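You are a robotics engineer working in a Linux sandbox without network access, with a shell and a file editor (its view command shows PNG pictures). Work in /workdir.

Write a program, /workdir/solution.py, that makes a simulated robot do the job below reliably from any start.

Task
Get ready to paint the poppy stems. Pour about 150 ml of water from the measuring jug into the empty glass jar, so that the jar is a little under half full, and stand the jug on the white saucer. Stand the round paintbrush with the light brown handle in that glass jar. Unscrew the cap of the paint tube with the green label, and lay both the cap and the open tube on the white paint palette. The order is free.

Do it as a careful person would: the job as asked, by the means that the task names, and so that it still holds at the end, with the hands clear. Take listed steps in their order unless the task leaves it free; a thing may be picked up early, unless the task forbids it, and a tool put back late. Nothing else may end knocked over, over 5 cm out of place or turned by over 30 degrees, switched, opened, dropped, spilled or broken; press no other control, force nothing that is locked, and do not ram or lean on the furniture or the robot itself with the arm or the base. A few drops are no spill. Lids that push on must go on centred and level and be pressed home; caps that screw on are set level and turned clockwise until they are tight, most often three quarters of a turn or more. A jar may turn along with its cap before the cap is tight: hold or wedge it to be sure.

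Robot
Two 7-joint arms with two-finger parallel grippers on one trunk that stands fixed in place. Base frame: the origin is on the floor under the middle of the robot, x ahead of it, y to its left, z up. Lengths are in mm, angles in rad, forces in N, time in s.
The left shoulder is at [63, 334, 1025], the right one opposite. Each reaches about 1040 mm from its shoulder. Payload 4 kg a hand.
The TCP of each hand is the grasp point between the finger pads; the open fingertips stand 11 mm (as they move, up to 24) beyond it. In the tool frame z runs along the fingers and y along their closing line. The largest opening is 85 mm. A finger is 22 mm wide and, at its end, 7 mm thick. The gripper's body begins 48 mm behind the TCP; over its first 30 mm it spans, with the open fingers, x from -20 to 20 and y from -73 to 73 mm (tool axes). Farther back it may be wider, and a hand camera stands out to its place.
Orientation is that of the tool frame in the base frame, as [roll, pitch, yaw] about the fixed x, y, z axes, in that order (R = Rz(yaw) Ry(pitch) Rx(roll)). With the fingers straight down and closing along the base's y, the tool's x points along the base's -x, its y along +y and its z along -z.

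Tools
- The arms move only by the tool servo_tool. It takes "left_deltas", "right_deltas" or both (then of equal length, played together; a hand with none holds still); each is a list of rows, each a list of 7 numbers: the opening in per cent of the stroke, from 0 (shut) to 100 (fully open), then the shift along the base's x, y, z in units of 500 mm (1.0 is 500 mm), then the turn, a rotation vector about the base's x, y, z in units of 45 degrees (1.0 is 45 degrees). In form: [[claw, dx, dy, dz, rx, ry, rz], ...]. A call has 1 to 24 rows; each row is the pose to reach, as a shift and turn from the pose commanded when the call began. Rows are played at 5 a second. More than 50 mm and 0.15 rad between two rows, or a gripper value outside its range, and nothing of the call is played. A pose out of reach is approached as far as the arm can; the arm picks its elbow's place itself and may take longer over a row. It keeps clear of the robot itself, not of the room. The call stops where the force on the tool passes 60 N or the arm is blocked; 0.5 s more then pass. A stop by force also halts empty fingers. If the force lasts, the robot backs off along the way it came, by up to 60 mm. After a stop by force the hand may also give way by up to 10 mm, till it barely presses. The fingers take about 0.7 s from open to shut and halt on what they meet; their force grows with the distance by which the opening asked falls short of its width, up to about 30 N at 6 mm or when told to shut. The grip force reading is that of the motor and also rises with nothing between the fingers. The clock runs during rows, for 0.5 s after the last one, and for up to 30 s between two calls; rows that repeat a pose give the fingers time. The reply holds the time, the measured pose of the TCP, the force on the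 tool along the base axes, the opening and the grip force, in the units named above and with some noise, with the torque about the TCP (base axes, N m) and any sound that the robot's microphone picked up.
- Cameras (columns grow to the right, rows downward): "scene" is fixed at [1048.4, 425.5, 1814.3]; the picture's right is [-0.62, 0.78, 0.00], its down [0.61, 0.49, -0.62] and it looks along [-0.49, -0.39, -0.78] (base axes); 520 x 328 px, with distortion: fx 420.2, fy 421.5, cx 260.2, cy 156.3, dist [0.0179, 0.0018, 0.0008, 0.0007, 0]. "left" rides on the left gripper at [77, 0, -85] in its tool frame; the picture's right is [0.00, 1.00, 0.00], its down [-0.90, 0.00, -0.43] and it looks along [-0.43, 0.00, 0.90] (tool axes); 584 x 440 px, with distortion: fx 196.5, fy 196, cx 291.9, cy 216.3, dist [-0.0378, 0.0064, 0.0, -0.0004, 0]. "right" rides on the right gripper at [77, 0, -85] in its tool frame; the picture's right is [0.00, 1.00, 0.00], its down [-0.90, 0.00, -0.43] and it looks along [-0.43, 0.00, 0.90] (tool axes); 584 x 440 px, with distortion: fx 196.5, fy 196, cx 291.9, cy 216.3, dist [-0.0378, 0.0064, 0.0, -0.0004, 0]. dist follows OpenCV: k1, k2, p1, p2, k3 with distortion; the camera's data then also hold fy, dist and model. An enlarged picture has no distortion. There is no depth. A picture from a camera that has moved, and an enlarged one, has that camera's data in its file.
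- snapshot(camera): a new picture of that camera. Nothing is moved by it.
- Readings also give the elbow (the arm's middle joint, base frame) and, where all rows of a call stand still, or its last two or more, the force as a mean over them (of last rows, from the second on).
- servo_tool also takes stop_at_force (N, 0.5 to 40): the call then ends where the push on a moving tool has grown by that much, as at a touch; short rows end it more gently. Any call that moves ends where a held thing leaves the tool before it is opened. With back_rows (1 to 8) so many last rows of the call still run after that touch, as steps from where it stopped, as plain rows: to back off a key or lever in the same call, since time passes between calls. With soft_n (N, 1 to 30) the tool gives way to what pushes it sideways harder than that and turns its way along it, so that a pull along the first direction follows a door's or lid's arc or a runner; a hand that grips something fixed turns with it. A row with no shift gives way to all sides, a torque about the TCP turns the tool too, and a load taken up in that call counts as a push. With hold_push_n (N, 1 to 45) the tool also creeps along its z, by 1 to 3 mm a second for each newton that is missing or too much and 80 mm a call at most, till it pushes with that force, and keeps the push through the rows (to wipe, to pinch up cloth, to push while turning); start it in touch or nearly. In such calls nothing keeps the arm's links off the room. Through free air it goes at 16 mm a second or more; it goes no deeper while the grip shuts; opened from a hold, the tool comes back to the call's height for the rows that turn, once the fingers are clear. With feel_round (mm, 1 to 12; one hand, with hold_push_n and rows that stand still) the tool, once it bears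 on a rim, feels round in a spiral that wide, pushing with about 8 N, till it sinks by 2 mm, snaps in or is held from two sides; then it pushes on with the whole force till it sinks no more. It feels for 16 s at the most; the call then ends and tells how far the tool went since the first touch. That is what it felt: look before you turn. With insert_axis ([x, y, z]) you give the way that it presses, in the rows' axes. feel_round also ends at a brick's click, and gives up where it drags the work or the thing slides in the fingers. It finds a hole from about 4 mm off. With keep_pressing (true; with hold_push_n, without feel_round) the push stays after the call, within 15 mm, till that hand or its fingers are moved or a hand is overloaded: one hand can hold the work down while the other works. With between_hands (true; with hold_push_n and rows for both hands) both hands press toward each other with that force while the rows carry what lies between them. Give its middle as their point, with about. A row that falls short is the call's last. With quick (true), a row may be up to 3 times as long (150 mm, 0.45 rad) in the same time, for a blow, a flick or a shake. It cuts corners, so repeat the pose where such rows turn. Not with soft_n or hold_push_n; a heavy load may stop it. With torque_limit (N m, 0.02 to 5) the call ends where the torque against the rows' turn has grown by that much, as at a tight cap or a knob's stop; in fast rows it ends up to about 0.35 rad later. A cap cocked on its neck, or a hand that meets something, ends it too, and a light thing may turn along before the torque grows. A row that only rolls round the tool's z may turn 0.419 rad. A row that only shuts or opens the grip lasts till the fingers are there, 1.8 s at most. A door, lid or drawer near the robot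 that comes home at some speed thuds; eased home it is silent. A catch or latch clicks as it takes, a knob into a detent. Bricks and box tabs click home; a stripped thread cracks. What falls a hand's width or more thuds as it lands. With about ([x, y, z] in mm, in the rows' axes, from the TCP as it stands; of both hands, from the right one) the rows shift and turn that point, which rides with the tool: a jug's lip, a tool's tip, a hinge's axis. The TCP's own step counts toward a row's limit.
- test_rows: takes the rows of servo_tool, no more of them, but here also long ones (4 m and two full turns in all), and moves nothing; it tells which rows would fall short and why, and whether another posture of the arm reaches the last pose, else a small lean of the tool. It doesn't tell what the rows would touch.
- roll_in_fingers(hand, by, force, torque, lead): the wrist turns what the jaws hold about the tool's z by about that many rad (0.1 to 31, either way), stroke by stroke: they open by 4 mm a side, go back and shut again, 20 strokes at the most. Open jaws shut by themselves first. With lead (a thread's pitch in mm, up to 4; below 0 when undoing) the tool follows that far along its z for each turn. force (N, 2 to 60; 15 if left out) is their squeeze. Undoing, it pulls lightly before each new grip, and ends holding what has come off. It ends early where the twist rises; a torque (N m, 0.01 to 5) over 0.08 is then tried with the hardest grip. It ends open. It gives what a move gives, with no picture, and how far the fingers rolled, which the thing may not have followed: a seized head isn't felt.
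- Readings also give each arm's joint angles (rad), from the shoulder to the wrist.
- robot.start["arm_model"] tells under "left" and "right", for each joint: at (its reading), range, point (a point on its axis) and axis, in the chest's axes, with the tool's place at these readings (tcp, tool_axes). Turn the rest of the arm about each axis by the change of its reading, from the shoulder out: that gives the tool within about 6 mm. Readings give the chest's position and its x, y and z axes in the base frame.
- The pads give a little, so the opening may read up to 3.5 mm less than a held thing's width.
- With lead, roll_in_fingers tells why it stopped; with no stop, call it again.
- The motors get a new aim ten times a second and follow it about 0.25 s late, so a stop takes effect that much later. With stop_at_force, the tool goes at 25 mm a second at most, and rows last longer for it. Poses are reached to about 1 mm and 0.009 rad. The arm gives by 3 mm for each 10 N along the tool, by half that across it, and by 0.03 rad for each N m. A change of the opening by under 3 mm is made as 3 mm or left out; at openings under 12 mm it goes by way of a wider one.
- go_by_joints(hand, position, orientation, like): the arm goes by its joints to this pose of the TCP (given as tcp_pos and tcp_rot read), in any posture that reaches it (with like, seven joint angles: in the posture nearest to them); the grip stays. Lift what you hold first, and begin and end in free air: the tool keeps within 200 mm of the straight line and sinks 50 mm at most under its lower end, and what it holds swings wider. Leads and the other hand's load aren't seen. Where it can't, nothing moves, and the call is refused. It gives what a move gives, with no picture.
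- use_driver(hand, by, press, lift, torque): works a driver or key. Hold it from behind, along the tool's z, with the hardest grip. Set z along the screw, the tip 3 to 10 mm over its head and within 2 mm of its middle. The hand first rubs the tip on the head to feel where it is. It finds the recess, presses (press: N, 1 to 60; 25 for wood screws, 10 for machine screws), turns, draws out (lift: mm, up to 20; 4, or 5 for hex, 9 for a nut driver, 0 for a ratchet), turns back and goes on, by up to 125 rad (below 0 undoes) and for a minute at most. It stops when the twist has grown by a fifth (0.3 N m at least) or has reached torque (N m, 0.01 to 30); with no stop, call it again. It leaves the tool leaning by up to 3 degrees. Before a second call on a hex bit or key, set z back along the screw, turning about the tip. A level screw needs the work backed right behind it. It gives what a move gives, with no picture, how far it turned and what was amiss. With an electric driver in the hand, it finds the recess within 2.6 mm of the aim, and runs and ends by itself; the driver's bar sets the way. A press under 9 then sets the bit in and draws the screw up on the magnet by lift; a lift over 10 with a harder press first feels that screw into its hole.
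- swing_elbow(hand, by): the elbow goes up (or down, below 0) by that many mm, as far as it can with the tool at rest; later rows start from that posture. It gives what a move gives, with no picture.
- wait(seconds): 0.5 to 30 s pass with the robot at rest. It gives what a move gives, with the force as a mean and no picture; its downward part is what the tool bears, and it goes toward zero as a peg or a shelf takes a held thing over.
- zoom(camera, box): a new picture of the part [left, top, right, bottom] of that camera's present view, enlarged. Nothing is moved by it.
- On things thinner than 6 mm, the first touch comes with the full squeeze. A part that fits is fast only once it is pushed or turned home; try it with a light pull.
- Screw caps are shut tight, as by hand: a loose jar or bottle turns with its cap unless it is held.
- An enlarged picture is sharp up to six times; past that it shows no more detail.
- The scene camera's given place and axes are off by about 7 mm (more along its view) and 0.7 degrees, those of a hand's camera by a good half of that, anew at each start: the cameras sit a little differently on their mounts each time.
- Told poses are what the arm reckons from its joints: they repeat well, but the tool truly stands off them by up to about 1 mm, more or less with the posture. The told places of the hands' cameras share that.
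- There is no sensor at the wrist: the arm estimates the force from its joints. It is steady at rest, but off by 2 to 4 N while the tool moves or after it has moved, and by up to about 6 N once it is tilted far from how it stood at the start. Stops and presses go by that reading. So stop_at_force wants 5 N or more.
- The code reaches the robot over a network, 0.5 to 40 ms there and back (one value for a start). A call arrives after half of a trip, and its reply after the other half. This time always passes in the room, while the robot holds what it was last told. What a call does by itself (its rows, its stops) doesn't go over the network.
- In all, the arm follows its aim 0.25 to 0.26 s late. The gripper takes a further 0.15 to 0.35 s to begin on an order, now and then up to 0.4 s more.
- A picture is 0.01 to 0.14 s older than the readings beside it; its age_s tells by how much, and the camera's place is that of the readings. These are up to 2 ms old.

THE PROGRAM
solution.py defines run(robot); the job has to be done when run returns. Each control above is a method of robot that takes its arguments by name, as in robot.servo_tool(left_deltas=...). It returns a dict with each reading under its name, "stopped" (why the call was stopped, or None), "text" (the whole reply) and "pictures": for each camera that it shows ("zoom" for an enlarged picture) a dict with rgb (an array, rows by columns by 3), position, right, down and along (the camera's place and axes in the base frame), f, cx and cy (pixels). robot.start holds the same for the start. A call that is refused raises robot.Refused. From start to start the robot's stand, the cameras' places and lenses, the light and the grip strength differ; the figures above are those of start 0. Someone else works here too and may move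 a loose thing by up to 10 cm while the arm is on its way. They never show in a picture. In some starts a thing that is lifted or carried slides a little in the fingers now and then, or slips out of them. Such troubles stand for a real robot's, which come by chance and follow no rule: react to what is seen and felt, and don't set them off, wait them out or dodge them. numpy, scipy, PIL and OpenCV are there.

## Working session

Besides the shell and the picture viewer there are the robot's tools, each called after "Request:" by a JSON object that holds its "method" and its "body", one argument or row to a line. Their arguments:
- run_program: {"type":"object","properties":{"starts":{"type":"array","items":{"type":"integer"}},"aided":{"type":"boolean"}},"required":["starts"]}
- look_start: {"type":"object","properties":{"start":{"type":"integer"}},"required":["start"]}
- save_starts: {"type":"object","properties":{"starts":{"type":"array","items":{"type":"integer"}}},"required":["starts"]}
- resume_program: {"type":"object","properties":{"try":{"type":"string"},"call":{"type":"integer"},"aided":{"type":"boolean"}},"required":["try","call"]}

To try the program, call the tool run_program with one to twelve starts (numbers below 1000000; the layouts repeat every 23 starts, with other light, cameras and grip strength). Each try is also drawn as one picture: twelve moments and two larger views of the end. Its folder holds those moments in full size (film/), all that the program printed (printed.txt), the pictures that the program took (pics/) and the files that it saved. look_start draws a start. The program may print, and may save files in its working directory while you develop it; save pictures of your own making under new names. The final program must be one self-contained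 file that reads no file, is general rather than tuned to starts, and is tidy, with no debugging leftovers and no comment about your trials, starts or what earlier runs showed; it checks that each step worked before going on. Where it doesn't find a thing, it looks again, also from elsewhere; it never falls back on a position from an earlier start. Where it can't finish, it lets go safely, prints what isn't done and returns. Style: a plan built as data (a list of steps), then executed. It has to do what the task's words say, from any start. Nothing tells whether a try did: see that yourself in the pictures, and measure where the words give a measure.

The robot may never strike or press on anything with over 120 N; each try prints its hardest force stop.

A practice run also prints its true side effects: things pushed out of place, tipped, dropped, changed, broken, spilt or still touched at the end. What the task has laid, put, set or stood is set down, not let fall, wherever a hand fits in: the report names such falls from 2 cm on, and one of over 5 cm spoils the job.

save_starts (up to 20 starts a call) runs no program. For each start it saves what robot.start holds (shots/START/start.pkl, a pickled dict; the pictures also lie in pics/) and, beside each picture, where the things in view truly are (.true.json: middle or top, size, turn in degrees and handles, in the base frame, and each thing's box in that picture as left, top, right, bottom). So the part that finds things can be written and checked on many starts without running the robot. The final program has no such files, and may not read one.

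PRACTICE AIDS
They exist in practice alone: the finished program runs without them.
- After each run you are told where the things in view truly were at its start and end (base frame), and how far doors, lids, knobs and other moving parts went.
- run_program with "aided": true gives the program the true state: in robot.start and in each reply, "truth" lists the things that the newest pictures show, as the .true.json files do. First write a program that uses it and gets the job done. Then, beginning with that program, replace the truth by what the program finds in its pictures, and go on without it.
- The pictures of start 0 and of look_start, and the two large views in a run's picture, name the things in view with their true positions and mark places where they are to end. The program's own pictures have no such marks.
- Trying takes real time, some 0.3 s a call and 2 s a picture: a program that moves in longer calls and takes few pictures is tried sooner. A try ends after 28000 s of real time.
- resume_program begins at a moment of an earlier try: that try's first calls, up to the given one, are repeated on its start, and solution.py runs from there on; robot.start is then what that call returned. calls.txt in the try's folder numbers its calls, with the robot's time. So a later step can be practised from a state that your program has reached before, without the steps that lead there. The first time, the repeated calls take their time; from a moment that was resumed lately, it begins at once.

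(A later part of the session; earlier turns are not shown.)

Request:
{"method": "run_program", "body": {
  "starts": [670008,720013,730014,740015,750016,760017,770018,780019,790020,800021,810022,820023]
}}

```text
start 670008: the program ran to its end; ended at 512 s after 202 calls; force stops 0; side effects: none; picture: runs/091_start670008/film.png
truly, at the start (base frame, mm): measuring jug middle [530.0, -295.0, 822.0], turned -90.0 degrees; glass jar middle [590.0, -160.0, 802.0], turned -90.0 degrees; saucer middle [730.0, -410.0, 760.0], turned -90.0 degrees; round paintbrush middle [528.0, -26.0, 769.0], turned 168.0 degrees; sap green paint tube middle [461.0, -143.0, 757.0], turned 1.0 degrees; paint palette middle [467.0, 366.0, 765.0], turned -84.0 degrees; tube cap middle [460.0, -104.0, 759.0], turned 1.0 degrees; poppy page middle [539.0, 69.0, 765.0], turned to -0.0 degrees (shut 0.0, open 160.0); sketchbook middle [533.0, 80.0, 761.0], turned -61.0 degrees
truly, at the end (base frame, mm): measuring jug middle [723.0, -399.0, 834.0], turned 133.0 degrees; glass jar middle [590.0, -160.0, 802.0], turned -90.0 degrees; saucer middle [732.0, -410.0, 760.0], turned -91.0 degrees; round paintbrush middle [594.0, -151.0, 825.0], turned -36.0 degrees; sap green paint tube middle [528.0, 307.0, 768.0], turned -36.0 degrees; paint palette middle [467.0, 366.0, 765.0], turned -84.0 degrees; tube cap middle [523.0, 400.0, 766.0], turned 83.0 degrees; palette lid middle [466.0, 362.0, 754.0], turned -84.0 degrees; pencil sketch middle [514.0, 641.0, 750.0], its own corners [[397.0, 780.0, 751.0], [422.0, 484.0, 750.0], [631.0, 502.0, 750.0], [606.0, 798.0, 750.0]], 100% lying open; terracotta water pot middle [695.0, 280.0, 795.0], turned -90.0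 degrees
truly, parts that move: poppy page turns from 0 (shut) to 160 (open) degrees: -0 at the start, -0 to -0 on the way, -0 at the end; brass hook turns from 0 (shut) to 80 (open) degrees: 80 at the start, 80 to 80 on the way, 80 at the end; bamboo slats turns from 62 (shut) to 0 (open) degrees: 62.3 at the start, 62.3 to 62.3 on the way, 62.3 at the end; bamboo slats turns from 115 (shut) to 0 (open) degrees: 115.5 at the start, 115.5 to 115.5 on the way, 115.5 at the end; bamboo slats turns from 30 (shut) to 0 (open) degrees: 2.3 at the start, 2.3 to 2.3 on the way, 2.3 at the end; bamboo slats turns from 30 (shut) to 0 (open) degrees: -0 at the start, -0 to -0 on the way, -0 at the end; bamboo slats turns from 62 (shut) to 0 (open) degrees: 62.3 at the start, 62.3 to 62.3 on the way, 62.3 at the end; bamboo slats turns from 115 (shut) to 0 (open) degrees: 115.5 at the start, 115.5 to 115.5 on the way, 115.5 at the end
All done.

start 720013: the program ran to its end; ended at 513 s after 202 calls; force stops 0; side effects: none; picture: runs/091_start720013/film.png
truly, at the start (base frame, mm): measuring jug middle [530.0, -295.0, 822.0], turned -90.0 degrees; glass jar middle [590.0, -160.0, 802.0], turned -90.0 degrees; saucer middle [730.0, -410.0, 760.0], turned -90.0 degrees; round paintbrush middle [528.0, -26.0, 769.0], turned 168.0 degrees; sap green paint tube middle [461.0, -143.0, 757.0], turned 1.0 degrees; paint palette middle [467.0, 366.0, 765.0], turned -84.0 degrees; poppy page middle [539.0, 69.0, 765.0], turned to -0.0 degrees (shut 0.0, open 160.0); sketchbook middle [533.0, 80.0, 761.0], turned -61.0 degrees; tube cap middle [460.0, -104.0, 759.0], turned 1.0 degrees; violet paint tube middle [712.0, 175.0, 760.0], turned 6.0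 degrees; orange paint tube middle [737.0, 105.0, 754.0], turned -82.0 degrees; mauve paint tube middle [748.0, 155.0, 767.0], turned -51.0 degrees; brass hook middle [873.0, 172.0, 899.0], turned to 80.0 degrees (shut 0.0, open 80.0); lemon yellow paint tube middle [752.0, 94.0, 757.0], turned -80.0 degrees; cobalt blue paint tube middle [739.0, 178.0, 765.0], turned -41.0 degrees; deep yellow paint tube middle [757.0, 77.0, 755.0], turned -75.0 degrees
truly, at the end (base frame, mm): measuring jug middle [719.0, -400.0, 834.0], turned 134.0 degrees; glass jar middle [590.0, -160.0, 802.0], turned -90.0 degrees; saucer middle [729.0, -410.0, 760.0], turned -90.0 degrees; round paintbrush middle [593.0, -151.0, 825.0], turned -31.0 degrees; sap green paint tube middle [525.0, 304.0, 768.0], turned -37.0 degrees; paint palette middle [467.0, 366.0, 765.0], turned -84.0 degrees; tube cap middle [524.0, 400.0, 766.0], turned 83.0 degrees; palette lid middle [466.0, 362.0, 754.0], turned -84.0 degrees; pencil sketch middle [514.0, 641.0, 750.0], its own corners [[397.0, 780.0, 751.0], [422.0, 484.0, 750.0], [631.0, 502.0, 750.0], [606.0, 798.0, 750.0]], 100% lying open; terracotta water pot middle [695.0, 280.0, 795.0], turned -90.0 degrees
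truly, parts that move: poppy page turns from 0 (shut) to 160 (open) degrees: -0 at the start, -0 to -0 on the way, -0 at the end; brass hook turns from 0 (shut) to 80 (open) degrees: 80 at the start, 80 to 80 on the way, 80 at the end; wooden paint box lid turns from 0 (shut) to 112 (open) degrees: 112 at the start, 112 to 112 on the way, 112 at the end; bamboo slats turns from 62 (shut) to 0 (open) degrees: 62.3 at the start, 62.3 to 62.3 on the way, 62.3 at the end; bamboo slats turns from 115 (shut) to 0 (open) degrees: 115.5 at the start, 115.5 to 115.5 on the way, 115.5 at the end; bamboo slats turns from 30 (shut) to 0 (open) degrees: 2.3 at the start, 2.3 to 2.3 on the way, 2.3 at the end; bamboo slats turns from 30 (shut) to 0 (open) degrees: -0 at the start, -0 to -0 on the way, -0 at the end; bamboo slats turns from 115 (shut) to 0 (open) degrees: 115.5 at the start, 115.5 to 115.5 on the way, 115.5 at the end
All done.

start 730014: the program ran to its end; ended at 507 s after 202 calls; force stops 0; side effects: none; picture: runs/091_start730014/film.png
truly, at the start (base frame, mm): measuring jug middle [530.0, -295.0, 822.0], turned -90.0 degrees; glass jar middle [590.0, -160.0, 802.0], turned -90.0 degrees; saucer middle [730.0, -410.0, 760.0], turned -90.0 degrees; round paintbrush middle [528.0, -26.0, 769.0], turned 168.0 degrees; sap green paint tube middle [461.0, -143.0, 757.0], turned 1.0 degrees; paint palette middle [467.0, 366.0, 765.0], turned -84.0 degrees; poppy page middle [539.0, 69.0, 765.0], turned to -0.0 degrees (shut 0.0, open 160.0); sketchbook middle [533.0, 80.0, 761.0], turned -61.0 degrees
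truly, at the end (base frame, mm): measuring jug middle [720.0, -398.0, 834.0], turned 134.0 degrees; glass jar middle [590.0, -160.0, 802.0], turned -90.0 degrees; saucer middle [730.0, -410.0, 760.0], turned -90.0 degrees; round paintbrush middle [594.0, -151.0, 825.0], turned -36.0 degrees; sap green paint tube middle [527.0, 305.0, 768.0], turned -36.0 degrees; paint palette middle [467.0, 366.0, 765.0], turned -84.0 degrees; tube cap middle [524.0, 403.0, 766.0], turned 89.0 degrees; palette lid middle [466.0, 362.0, 754.0], turned -84.0 degrees; pencil sketch middle [514.0, 641.0, 750.0], its own corners [[397.0, 780.0, 751.0], [422.0, 484.0, 750.0], [631.0, 502.0, 750.0], [606.0, 798.0, 750.0]], 100% lying open; terracotta water pot middle [695.0, 280.0, 795.0], turned -90.0 degrees
truly, parts that move: poppy page turns from 0 (shut) to 160 (open) degrees: -0 at the start, -0 to -0 on the way, -0 at the end; wooden paint box lid turns from 0 (shut) to 112 (open) degrees: 112 at the start, 112 to 112 on the way, 112 at the end; bamboo slats turns from 62 (shut) to 0 (open) degrees: 62.3 at the start, 62.3 to 62.3 on the way, 62.3 at the end; bamboo slats turns from 115 (shut) to 0 (open) degrees: 115.5 at the start, 115.5 to 115.5 on the way, 115.5 at the end; bamboo slats turns from 30 (shut) to 0 (open) degrees: 2.3 at the start, 2.3 to 2.3 on the way, 2.3 at the end; bamboo slats turns from 30 (shut) to 0 (open) degrees: -0 at the start, -0 to -0 on the way, -0 at the end; bamboo slats turns from 115 (shut) to 0 (open) degrees: 115.5 at the start, 115.5 to 115.5 on the way, 115.5 at the end; bamboo slats turns from 30 (shut) to 0 (open) degrees: 0 at the start, 0 to 0 on the way, 0 at the end
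All done.

start 740015: the program ran to its end; ended at 514 s after 205 calls; force stops 0; side effects: none; picture: runs/091_start740015/film.png
truly, at the start (base frame, mm): measuring jug middle [530.0, -295.0, 822.0], turned -90.0 degrees; glass jar middle [590.0, -160.0, 802.0], turned -90.0 degrees; saucer middle [730.0, -410.0, 760.0], turned -90.0 degrees; round paintbrush middle [528.0, -26.0, 769.0], turned 168.0 degrees; sap green paint tube middle [461.0, -143.0, 757.0], turned 1.0 degrees; paint palette middle [467.0, 366.0, 765.0], turned -84.0 degrees; poppy page middle [539.0, 69.0, 765.0], turned to -0.0 degrees (shut 0.0, open 160.0); sketchbook middle [533.0, 80.0, 761.0], turned -61.0 degrees; tube cap middle [460.0, -104.0, 759.0], turned 1.0 degrees
truly, at the end (base frame, mm): measuring jug middle [719.0, -398.0, 834.0], turned 134.0 degrees; glass jar middle [590.0, -160.0, 802.0], turned -90.0 degrees; saucer middle [730.0, -410.0, 760.0], turned -90.0 degrees; round paintbrush middle [594.0, -151.0, 825.0], turned -35.0 degrees; sap green paint tube middle [525.0, 299.0, 768.0], turned -36.0 degrees; paint palette middle [467.0, 366.0, 765.0], turned -84.0 degrees; tube cap middle [524.0, 399.0, 766.0], turned 90.0 degrees; palette lid middle [466.0, 362.0, 754.0], turned -84.0 degrees; pencil sketch middle [514.0, 641.0, 750.0], its own corners [[397.0, 780.0, 751.0], [422.0, 484.0, 750.0], [631.0, 502.0, 750.0], [606.0, 798.0, 750.0]], 100% lying open; terracotta water pot middle [695.0, 280.0, 795.0], turned -90.0 degrees
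truly, parts that move: poppy page turns from 0 (shut) to 160 (open) degrees: -0 at the start, -0 to -0 on the way, -0 at the end; brass hook turns from 0 (shut) to 80 (open) degrees: 80 at the start, 80 to 80 on the way, 80 at the end; wooden paint box lid turns from 0 (shut) to 112 (open) degrees: 112 at the start, 112 to 112 on the way, 112 at the end; bamboo slats turns from 62 (shut) to 0 (open) degrees: 62.3 at the start, 62.3 to 62.3 on the way, 62.3 at the end; bamboo slats turns from 115 (shut) to 0 (open) degrees: 115.5 at the start, 115.5 to 115.5 on the way, 115.5 at the end; bamboo slats turns from 30 (shut) to 0 (open) degrees: 2.3 at the start, 2.3 to 2.3 on the way, 2.3 at the end; bamboo slats turns from 30 (shut) to 0 (open) degrees: -0 at the start, -0 to -0 on the way, -0 at the end; bamboo slats turns from 62 (shut) to 0 (open) degrees: 62.3 at the start, 62.3 to 62.3 on the way, 62.3 at the end
All done.

start 750016: the program ran to its end; ended at 509 s after 204 calls; force stops 0; side effects: none; picture: runs/091_start750016/film.png
truly, at the start (base frame, mm): measuring jug middle [580.0, -295.0, 822.0], turned -90.0 degrees; glass jar middle [640.0, -160.0, 802.0], turned -90.0 degrees; saucer middle [780.0, -410.0, 760.0], turned -90.0 degrees; round paintbrush middle [578.0, -26.0, 769.0], turned 168.0 degrees; sap green paint tube middle [511.0, -143.0, 757.0], turned 1.0 degrees; paint palette middle [517.0, 366.0, 765.0], turned -84.0 degrees; poppy page middle [589.0, 69.0, 765.0], turned to -0.0 degrees (shut 0.0, open 160.0); sketchbook middle [583.0, 80.0, 761.0], turned -61.0 degrees; tube cap middle [510.0, -104.0, 759.0], turned 1.0 degrees; palette lid middle [516.0, 362.0, 754.0], turned -84.0 degrees
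truly, at the end (base frame, mm): measuring jug middle [768.0, -400.0, 834.0], turned 134.0 degrees; glass jar middle [640.0, -160.0, 802.0], turned -90.0 degrees; saucer middle [779.0, -410.0, 760.0], turned -90.0 degrees; round paintbrush middle [644.0, -151.0, 825.0], turned -32.0 degrees; sap green paint tube middle [578.0, 305.0, 768.0], turned -39.0 degrees; paint palette middle [517.0, 366.0, 765.0], turned -84.0 degrees; palette lid middle [516.0, 362.0, 754.0], turned -84.0 degrees; tube cap middle [572.0, 402.0, 766.0], turned 90.0 degrees; pencil sketch middle [564.0, 641.0, 750.0], its own corners [[447.0, 780.0, 751.0], [472.0, 484.0, 750.0], [681.0, 502.0, 750.0], [656.0, 798.0, 750.0]], 100% lying open
truly, parts that move: poppy page turns from 0 (shut) to 160 (open) degrees: -0 at the start, -0 to -0 on the way, -0 at the end; wooden paint box lid turns from 0 (shut) to 112 (open) degrees: 112 at the start, 112 to 112 on the way, 112 at the end; bamboo slats turns from 115 (shut) to 0 (open) degrees: 115.5 at the start, 115.5 to 115.5 on the way, 115.5 at the end; bamboo slats turns from 62 (shut) to 0 (open) degrees: 62.3 at the start, 62.3 to 62.3 on the way, 62.3 at the end; bamboo slats turns from 30 (shut) to 0 (open) degrees: -0 at the start, -0 to -0 on the way, -0 at the end; bamboo slats turns from 30 (shut) to 0 (open) degrees: 2.3 at the start, 2.3 to 2.3 on the way, 2.3 at the end; bamboo slats turns from 115 (shut) to 0 (open) degrees: 115.5 at the start, 115.5 to 115.5 on the way, 115.5 at the end; bamboo slats turns from 30 (shut) to 0 (open) degrees: 0 at the start, 0 to 0 on the way, 0 at the end
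All done.

start 760017: the program ran to its end; ended at 512 s after 202 calls; force stops 0; side effects: none; picture: runs/091_start760017/film.png
truly, at the start (base frame, mm): measuring jug middle [530.0, -295.0, 822.0], turned -90.0 degrees; glass jar middle [590.0, -160.0, 802.0], turned -90.0 degrees; saucer middle [730.0, -410.0, 760.0], turned -90.0 degrees; round paintbrush middle [528.0, -26.0, 769.0], turned 168.0 degrees; sap green paint tube middle [461.0, -143.0, 757.0], turned 1.0 degrees; paint palette middle [467.0, 366.0, 765.0], turned -84.0 degrees; poppy page middle [539.0, 69.0, 765.0], turned to -0.0 degrees (shut 0.0, open 160.0); sketchbook middle [533.0, 80.0, 761.0], turned -61.0 degrees; tube cap middle [460.0, -104.0, 759.0], turned 1.0 degrees
truly, at the end (base frame, mm): measuring jug middle [718.0, -401.0, 834.0], turned 135.0 degrees; glass jar middle [590.0, -160.0, 802.0], turned -90.0 degrees; saucer middle [729.0, -411.0, 760.0], turned -91.0 degrees; round paintbrush middle [592.0, -150.0, 825.0], turned -32.0 degrees; sap green paint tube middle [525.0, 306.0, 768.0], turned -36.0 degrees; paint palette middle [467.0, 366.0, 765.0], turned -84.0 degrees; tube cap middle [520.0, 403.0, 766.0], turned 89.0 degrees; palette lid middle [466.0, 362.0, 754.0], turned -84.0 degrees; pencil sketch middle [514.0, 641.0, 750.0], its own corners [[397.0, 780.0, 751.0], [422.0, 484.0, 750.0], [631.0, 502.0, 750.0], [606.0, 798.0, 750.0]], 100% lying open; terracotta water pot middle [695.0, 280.0, 795.0], turned -90.0 degrees
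truly, parts that move: poppy page turns from 0 (shut) to 160 (open) degrees: -0 at the start, -0 to -0 on the way, -0 at the end; brass hook turns from 0 (shut) to 80 (open) degrees: 80 at the start, 80 to 80 on the way, 80 at the end; bamboo slats turns from 62 (shut) to 0 (open) degrees: 62.3 at the start, 62.3 to 62.3 on the way, 62.3 at the end; bamboo slats turns from 115 (shut) to 0 (open) degrees: 115.5 at the start, 115.5 to 115.5 on the way, 115.5 at the end; bamboo slats turns from 30 (shut) to 0 (open) degrees: 2.3 at the start, 2.3 to 2.3 on the way, 2.3 at the end; bamboo slats turns from 30 (shut) to 0 (open) degrees: -0 at the start, -0 to -0 on the way, -0 at the end; bamboo slats turns from 115 (shut) to 0 (open) degrees: 115.5 at the start, 115.5 to 115.5 on the way, 115.5 at the end; bamboo slats turns from 30 (shut) to 0 (open) degrees: 0 at the start, 0 to 0 on the way, 0 at the end
All done.

start 770018: the program ran to its end; ended at 547 s after 226 calls; force stops 0; side effects: none; picture: runs/091_start770018/film.png
truly, at the start (base frame, mm): measuring jug middle [530.0, -345.0, 822.0], turned -90.0 degrees; glass jar middle [590.0, -210.0, 802.0], turned -90.0 degrees; saucer middle [730.0, -460.0, 760.0], turned -90.0 degrees; round paintbrush middle [528.0, -76.0, 769.0], turned 168.0 degrees; sap green paint tube middle [461.0, -193.0, 757.0], turned 1.0 degrees; paint palette middle [467.0, 316.0, 765.0], turned -84.0 degrees; poppy page middle [539.0, 19.0, 765.0], turned to -0.0 degrees (shut 0.0, open 160.0); sketchbook middle [533.0, 30.0, 761.0], turned -61.0 degrees; palette lid middle [466.0, 312.0, 754.0], turned -84.0 degrees; tube cap middle [460.0, -154.0, 759.0], turned 1.0 degrees; terracotta water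 pot middle [695.0, 230.0, 795.0], turned -90.0 degrees; violet paint tube middle [712.0, 125.0, 760.0], turned 6.0 degrees; cobalt blue paint tube middle [739.0, 128.0, 765.0], turned -41.0 degrees
truly, at the end (base frame, mm): measuring jug middle [718.0, -450.0, 834.0], turned 136.0 degrees; glass jar middle [590.0, -210.0, 802.0], turned -90.0 degrees; saucer middle [729.0, -460.0, 760.0], turned -90.0 degrees; round paintbrush middle [594.0, -202.0, 825.0], turned -36.0 degrees; sap green paint tube middle [526.0, 257.0, 768.0], turned -38.0 degrees; paint palette middle [467.0, 316.0, 765.0], turned -84.0 degrees; tube cap middle [521.0, 354.0, 766.0], turned 91.0 degrees; palette lid middle [466.0, 312.0, 754.0], turned -84.0 degrees; pencil sketch middle [514.0, 591.0, 750.0], its own corners [[397.0, 730.0, 751.0], [422.0, 434.0, 750.0], [631.0, 452.0, 750.0], [606.0, 748.0, 750.0]], 100% lying open; poppy study card middle [700.0, -280.0, 750.0], turned -86.0 degrees
truly, parts that move: poppy page turns from 0 (shut) to 160 (open) degrees: -0 at the start, -0 to -0 on the way, -0 at the end; brass hook turns from 0 (shut) to 80 (open) degrees: 80 at the start, 80 to 80 on the way, 80 at the end; bamboo slats turns from 62 (shut) to 0 (open) degrees: 62.3 at the start, 62.3 to 62.3 on the way, 62.3 at the end; bamboo slats turns from 30 (shut) to 0 (open) degrees: 2.3 at the start, 2.3 to 2.3 on the way, 2.3 at the end; bamboo slats turns from 115 (shut) to 0 (open) degrees: 115.5 at the start, 115.5 to 115.5 on the way, 115.5 at the end; bamboo slats turns from 30 (shut) to 0 (open) degrees: -0 at the start, -0 to -0 on the way, -0 at the end; bamboo slats turns from 30 (shut) to 0 (open) degrees: 0 at the start, 0 to 0 on the way, 0 at the end; bamboo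 slats turns from 115 (shut) to 0 (open) degrees: 115.5 at the start, 115.5 to 115.5 on the way, 115.5 at the end
bring_jug_to_jar: the jug has slid down in the fingers
All done.

start 780019: the program ran to its end; ended at 520 s after 209 calls; force stops 0; side effects: none; picture: runs/091_start780019/film.png
truly, at the start (base frame, mm): measuring jug middle [530.0, -295.0, 822.0], turned -90.0 degrees; glass jar middle [590.0, -160.0, 802.0], turned -90.0 degrees; saucer middle [730.0, -410.0, 760.0], turned -90.0 degrees; round paintbrush middle [528.0, -26.0, 769.0], turned 168.0 degrees; sap green paint tube middle [461.0, -143.0, 757.0], turned 1.0 degrees; paint palette middle [467.0, 366.0, 765.0], turned -84.0 degrees; poppy page middle [539.0, 69.0, 765.0], turned to -0.0 degrees (shut 0.0, open 160.0); sketchbook middle [533.0, 80.0, 761.0], turned -61.0 degrees; tube cap middle [460.0, -104.0, 759.0], turned 1.0 degrees
truly, at the end (base frame, mm): measuring jug middle [722.0, -400.0, 834.0], turned 133.0 degrees; glass jar middle [590.0, -160.0, 802.0], turned -90.0 degrees; saucer middle [731.0, -410.0, 760.0], turned -91.0 degrees; round paintbrush middle [593.0, -151.0, 825.0], turned -32.0 degrees; sap green paint tube middle [526.0, 306.0, 768.0], turned -37.0 degrees; paint palette middle [467.0, 366.0, 765.0], turned -84.0 degrees; tube cap middle [525.0, 399.0, 766.0], turned 93.0 degrees; palette lid middle [466.0, 362.0, 754.0], turned -84.0 degrees; pencil sketch middle [514.0, 641.0, 750.0], its own corners [[397.0, 780.0, 751.0], [422.0, 484.0, 750.0], [631.0, 502.0, 750.0], [606.0, 798.0, 750.0]], 100% lying open; terracotta water pot middle [695.0, 280.0, 795.0], turned -90.0 degrees
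truly, parts that move: poppy page turns from 0 (shut) to 160 (open) degrees: -0 at the start, -0 to -0 on the way, -0 at the end; wooden paint box lid turns from 0 (shut) to 112 (open) degrees: 112 at the start, 112 to 112 on the way, 112 at the end; bamboo slats turns from 62 (shut) to 0 (open) degrees: 62.3 at the start, 62.3 to 62.3 on the way, 62.3 at the end; bamboo slats turns from 115 (shut) to 0 (open) degrees: 115.5 at the start, 115.5 to 115.5 on the way, 115.5 at the end; bamboo slats turns from 30 (shut) to 0 (open) degrees: 2.3 at the start, 2.3 to 2.3 on the way, 2.3 at the end; bamboo slats turns from 30 (shut) to 0 (open) degrees: -0 at the start, -0 to -0 on the way, -0 at the end; bamboo slats turns from 62 (shut) to 0 (open) degrees: 62.3 at the start, 62.3 to 62.3 on the way, 62.3 at the end; bamboo slats turns from 115 (shut) to 0 (open) degrees: 115.5 at the start, 115.5 to 115.5 on the way, 115.5 at the end
All done.

start 790020: the program ran to its end; ended at 504 s after 200 calls; force stops 0; side effects: none; picture: runs/091_start790020/film.png
truly, at the start (base frame, mm): measuring jug middle [530.0, -345.0, 822.0], turned -90.0 degrees; glass jar middle [590.0, -210.0, 802.0], turned -90.0 degrees; saucer middle [730.0, -460.0, 760.0], turned -90.0 degrees; round paintbrush middle [528.0, -76.0, 769.0], turned 168.0 degrees; sap green paint tube middle [461.0, -193.0, 757.0], turned 1.0 degrees; paint palette middle [467.0, 316.0, 765.0], turned -84.0 degrees; poppy page middle [539.0, 19.0, 765.0], turned to -0.0 degrees (shut 0.0, open 160.0); sketchbook middle [533.0, 30.0, 761.0], turned -61.0 degrees; tube cap middle [460.0, -154.0, 759.0], turned 1.0 degrees; violet paint tube middle [712.0, 125.0, 760.0], turned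 6.0 degrees; orange paint tube middle [737.0, 55.0, 754.0], turned -82.0 degrees; lemon yellow paint tube middle [752.0, 44.0, 757.0], turned -80.0 degrees; mauve paint tube middle [748.0, 105.0, 767.0], turned -51.0 degrees; tube cap middle [754.0, 83.0, 760.0], turned 97.0 degrees; deep yellow paint tube middle [757.0, 27.0, 755.0], turned -75.0 degrees; cobalt blue paint tube middle [739.0, 128.0, 765.0], turned -41.0 degrees
truly, at the end (base frame, mm): measuring jug middle [720.0, -448.0, 834.0], turned 131.0 degrees; glass jar middle [590.0, -210.0, 802.0], turned -90.0 degrees; saucer middle [730.0, -460.0, 760.0], turned -91.0 degrees; round paintbrush middle [594.0, -201.0, 825.0], turned -36.0 degrees; sap green paint tube middle [526.0, 253.0, 768.0], turned -37.0 degrees; paint palette middle [467.0, 316.0, 765.0], turned -84.0 degrees; tube cap middle [523.0, 354.0, 766.0], turned 90.0 degrees; palette lid middle [466.0, 312.0, 754.0], turned -84.0 degrees; pencil sketch middle [514.0, 591.0, 750.0], its own corners [[397.0, 730.0, 751.0], [422.0, 434.0, 750.0], [631.0, 452.0, 750.0], [606.0, 748.0, 750.0]], 100% lying open; poppy study card middle [700.0, -280.0, 750.0], turned -86.0 degrees
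truly, parts that move: poppy page turns from 0 (shut) to 160 (open) degrees: -0 at the start, -0 to -0 on the way, -0 at the end; brass hook turns from 0 (shut) to 80 (open) degrees: 80 at the start, 80 to 80 on the way, 80 at the end; bamboo slats turns from 62 (shut) to 0 (open) degrees: 62.3 at the start, 62.3 to 62.3 on the way, 62.3 at the end; bamboo slats turns from 30 (shut) to 0 (open) degrees: 2.3 at the start, 2.3 to 2.3 on the way, 2.3 at the end; bamboo slats turns from 115 (shut) to 0 (open) degrees: 115.5 at the start, 115.5 to 115.5 on the way, 115.5 at the end; bamboo slats turns from 30 (shut) to 0 (open) degrees: -0 at the start, -0 to -0 on the way, -0 at the end; bamboo slats turns from 115 (shut) to 0 (open) degrees: 115.5 at the start, 115.5 to 115.5 on the way, 115.5 at the end; bamboo slats turns from 30 (shut) to 0 (open) degrees: 0 at the start, 0 to 0 on the way, 0 at the end
All done.

start 800021: the program ran to its end; ended at 500 s after 201 calls; force stops 0; side effects: none; picture: runs/091_start800021/film.png
truly, at the start (base frame, mm): measuring jug middle [530.0, -345.0, 822.0], turned -90.0 degrees; glass jar middle [590.0, -210.0, 802.0], turned -90.0 degrees; saucer middle [730.0, -460.0, 760.0], turned -90.0 degrees; round paintbrush middle [528.0, -76.0, 769.0], turned 168.0 degrees; sap green paint tube middle [461.0, -193.0, 757.0], turned 1.0 degrees; paint palette middle [467.0, 316.0, 765.0], turned -84.0 degrees; poppy page middle [539.0, 19.0, 765.0], turned to -0.0 degrees (shut 0.0, open 160.0); sketchbook middle [533.0, 30.0, 761.0], turned -61.0 degrees; tube cap middle [460.0, -154.0, 759.0], turned 1.0 degrees
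truly, at the end (base frame, mm): measuring jug middle [720.0, -452.0, 834.0], turned 134.0 degrees; glass jar middle [590.0, -210.0, 802.0], turned -90.0 degrees; saucer middle [729.0, -461.0, 760.0], turned -88.0 degrees; round paintbrush middle [594.0, -201.0, 825.0], turned -41.0 degrees; sap green paint tube middle [527.0, 257.0, 768.0], turned -39.0 degrees; paint palette middle [467.0, 316.0, 765.0], turned -84.0 degrees; tube cap middle [522.0, 350.0, 766.0], turned 91.0 degrees; palette lid middle [466.0, 312.0, 754.0], turned -84.0 degrees; pencil sketch middle [514.0, 591.0, 750.0], its own corners [[397.0, 730.0, 751.0], [422.0, 434.0, 750.0], [631.0, 452.0, 750.0], [606.0, 748.0, 750.0]], 100% lying open; poppy study card middle [700.0, -280.0, 750.0], turned -86.0 degrees
truly, parts that move: poppy page turns from 0 (shut) to 160 (open) degrees: -0 at the start, -0 to -0 on the way, -0 at the end; brass hook turns from 0 (shut) to 80 (open) degrees: 80 at the start, 80 to 80 on the way, 80 at the end; bamboo slats turns from 115 (shut) to 0 (open) degrees: 115.5 at the start, 115.5 to 115.5 on the way, 115.5 at the end; bamboo slats turns from 62 (shut) to 0 (open) degrees: 62.3 at the start, 62.3 to 62.3 on the way, 62.3 at the end; bamboo slats turns from 30 (shut) to 0 (open) degrees: 2.3 at the start, 2.3 to 2.3 on the way, 2.3 at the end; bamboo slats turns from 62 (shut) to 0 (open) degrees: 62.3 at the start, 62.3 to 62.3 on the way, 62.3 at the end; bamboo slats turns from 30 (shut) to 0 (open) degrees: -0 at the start, -0 to -0 on the way, -0 at the end; bamboo slats turns from 30 (shut) to 0 (open) degrees: 0 at the start, 0 to 0 on the way, 0 at the end
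All done.

start 810022: the program ran to its end; ended at 515 s after 209 calls; force stops 0; side effects: none; picture: runs/091_start810022/film.png
truly, at the start (base frame, mm): measuring jug middle [530.0, -295.0, 822.0], turned -90.0 degrees; glass jar middle [590.0, -160.0, 802.0], turned -90.0 degrees; saucer middle [730.0, -410.0, 760.0], turned -90.0 degrees; round paintbrush middle [528.0, -26.0, 769.0], turned 168.0 degrees; sap green paint tube middle [461.0, -143.0, 757.0], turned 1.0 degrees; paint palette middle [467.0, 366.0, 765.0], turned -84.0 degrees; poppy page middle [539.0, 69.0, 765.0], turned to -0.0 degrees (shut 0.0, open 160.0); sketchbook middle [533.0, 80.0, 761.0], turned -61.0 degrees; tube cap middle [460.0, -104.0, 759.0], turned 1.0 degrees; palette lid middle [466.0, 362.0, 754.0], turned -84.0 degrees
truly, at the end (base frame, mm): measuring jug middle [721.0, -400.0, 834.0], turned 133.0 degrees; glass jar middle [590.0, -160.0, 802.0], turned -90.0 degrees; saucer middle [730.0, -410.0, 760.0], turned -90.0 degrees; round paintbrush middle [594.0, -151.0, 825.0], turned -34.0 degrees; sap green paint tube middle [527.0, 305.0, 768.0], turned -37.0 degrees; paint palette middle [467.0, 366.0, 765.0], turned -84.0 degrees; tube cap middle [514.0, 401.0, 766.0], turned 91.0 degrees; palette lid middle [466.0, 362.0, 754.0], turned -84.0 degrees; pencil sketch middle [514.0, 641.0, 750.0], its own corners [[397.0, 780.0, 751.0], [422.0, 484.0, 750.0], [631.0, 502.0, 750.0], [606.0, 798.0, 750.0]], 100% lying open; terracotta water pot middle [695.0, 280.0, 795.0], turned -90.0 degrees
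truly, parts that move: poppy page turns from 0 (shut) to 160 (open) degrees: -0 at the start, -0 to -0 on the way, -0 at the end; wooden paint box lid turns from 0 (shut) to 112 (open) degrees: 112 at the start, 112 to 112 on the way, 112 at the end; bamboo slats turns from 62 (shut) to 0 (open) degrees: 62.3 at the start, 62.3 to 62.3 on the way, 62.3 at the end; bamboo slats turns from 115 (shut) to 0 (open) degrees: 115.5 at the start, 115.5 to 115.5 on the way, 115.5 at the end; bamboo slats turns from 30 (shut) to 0 (open) degrees: 2.3 at the start, 2.3 to 2.3 on the way, 2.3 at the end; bamboo slats turns from 30 (shut) to 0 (open) degrees: -0 at the start, -0 to -0 on the way, -0 at the end; bamboo slats turns from 62 (shut) to 0 (open) degrees: 62.3 at the start, 62.3 to 62.3 on the way, 62.3 at the end; bamboo slats turns from 115 (shut) to 0 (open) degrees: 115.5 at the start, 115.5 to 115.5 on the way, 115.5 at the end
All done.

start 820023: the program ran to its end; ended at 599 s after 243 calls; force stops 0; side effects: none; picture: runs/091_start820023/film.png
truly, at the start (base frame, mm): measuring jug middle [530.0, -345.0, 822.0], turned -90.0 degrees; glass jar middle [590.0, -210.0, 802.0], turned -90.0 degrees; saucer middle [730.0, -460.0, 760.0], turned -90.0 degrees; round paintbrush middle [528.0, -76.0, 769.0], turned 168.0 degrees; sap green paint tube middle [461.0, -193.0, 757.0], turned 1.0 degrees; paint palette middle [467.0, 316.0, 765.0], turned -84.0 degrees; poppy page middle [539.0, 19.0, 765.0], turned to -0.0 degrees (shut 0.0, open 160.0); sketchbook middle [533.0, 30.0, 761.0], turned -61.0 degrees; violet paint tube middle [712.0, 125.0, 760.0], turned 6.0 degrees; terracotta water pot middle [695.0, 230.0, 795.0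], turned -90.0 degrees; mauve paint tube middle [748.0, 105.0, 767.0], turned -51.0 degrees; cobalt blue paint tube middle [739.0, 128.0, 765.0], turned -41.0 degrees; orange paint tube middle [737.0, 55.0, 754.0], turned -82.0 degrees; tube cap middle [754.0, 83.0, 760.0], turned 97.0 degrees; lemon yellow paint tube middle [752.0, 44.0, 757.0], turned -80.0 degrees; wooden paint box middle [749.0, 124.0, 765.0], turned -84.0 degrees
truly, at the end (base frame, mm): measuring jug middle [721.0, -449.0, 834.0], turned 133.0 degrees; glass jar middle [590.0, -210.0, 802.0], turned -90.0 degrees; saucer middle [731.0, -460.0, 760.0], turned -91.0 degrees; round paintbrush middle [594.0, -201.0, 825.0], turned -33.0 degrees; sap green paint tube middle [523.0, 256.0, 768.0], turned -40.0 degrees; paint palette middle [467.0, 316.0, 765.0], turned -84.0 degrees; tube cap middle [522.0, 353.0, 766.0], turned 86.0 degrees; palette lid middle [466.0, 312.0, 754.0], turned -84.0 degrees; pencil sketch middle [514.0, 591.0, 750.0], its own corners [[397.0, 730.0, 751.0], [422.0, 434.0, 750.0], [631.0, 452.0, 750.0], [606.0, 748.0, 750.0]], 100% lying open; poppy study card middle [700.0, -280.0, 750.0], turned -86.0 degrees
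truly, parts that move: poppy page turns from 0 (shut) to 160 (open) degrees: -0 at the start, -0 to -0 on the way, -0 at the end; brass hook turns from 0 (shut) to 80 (open) degrees: 80 at the start, 80 to 80 on the way, 80 at the end; bamboo slats turns from 62 (shut) to 0 (open) degrees: 62.3 at the start, 62.3 to 62.3 on the way, 62.3 at the end; bamboo slats turns from 30 (shut) to 0 (open) degrees: 2.3 at the start, 2.3 to 2.3 on the way, 2.3 at the end; bamboo slats turns from 115 (shut) to 0 (open) degrees: 115.5 at the start, 115.5 to 115.5 on the way, 115.5 at the end; bamboo slats turns from 30 (shut) to 0 (open) degrees: -0 at the start, -0 to -0 on the way, -0 at the end; bamboo slats turns from 30 (shut) to 0 (open) degrees: 0 at the start, 0 to 0 on the way, 0 at the end; bamboo slats turns from 62 (shut) to 0 (open) degrees: 62.3 at the start, 62.3 to 62.3 on the way, 62.3 at the end
unscrew_cap: the paint tube is not seen in the fingers
All done.
```

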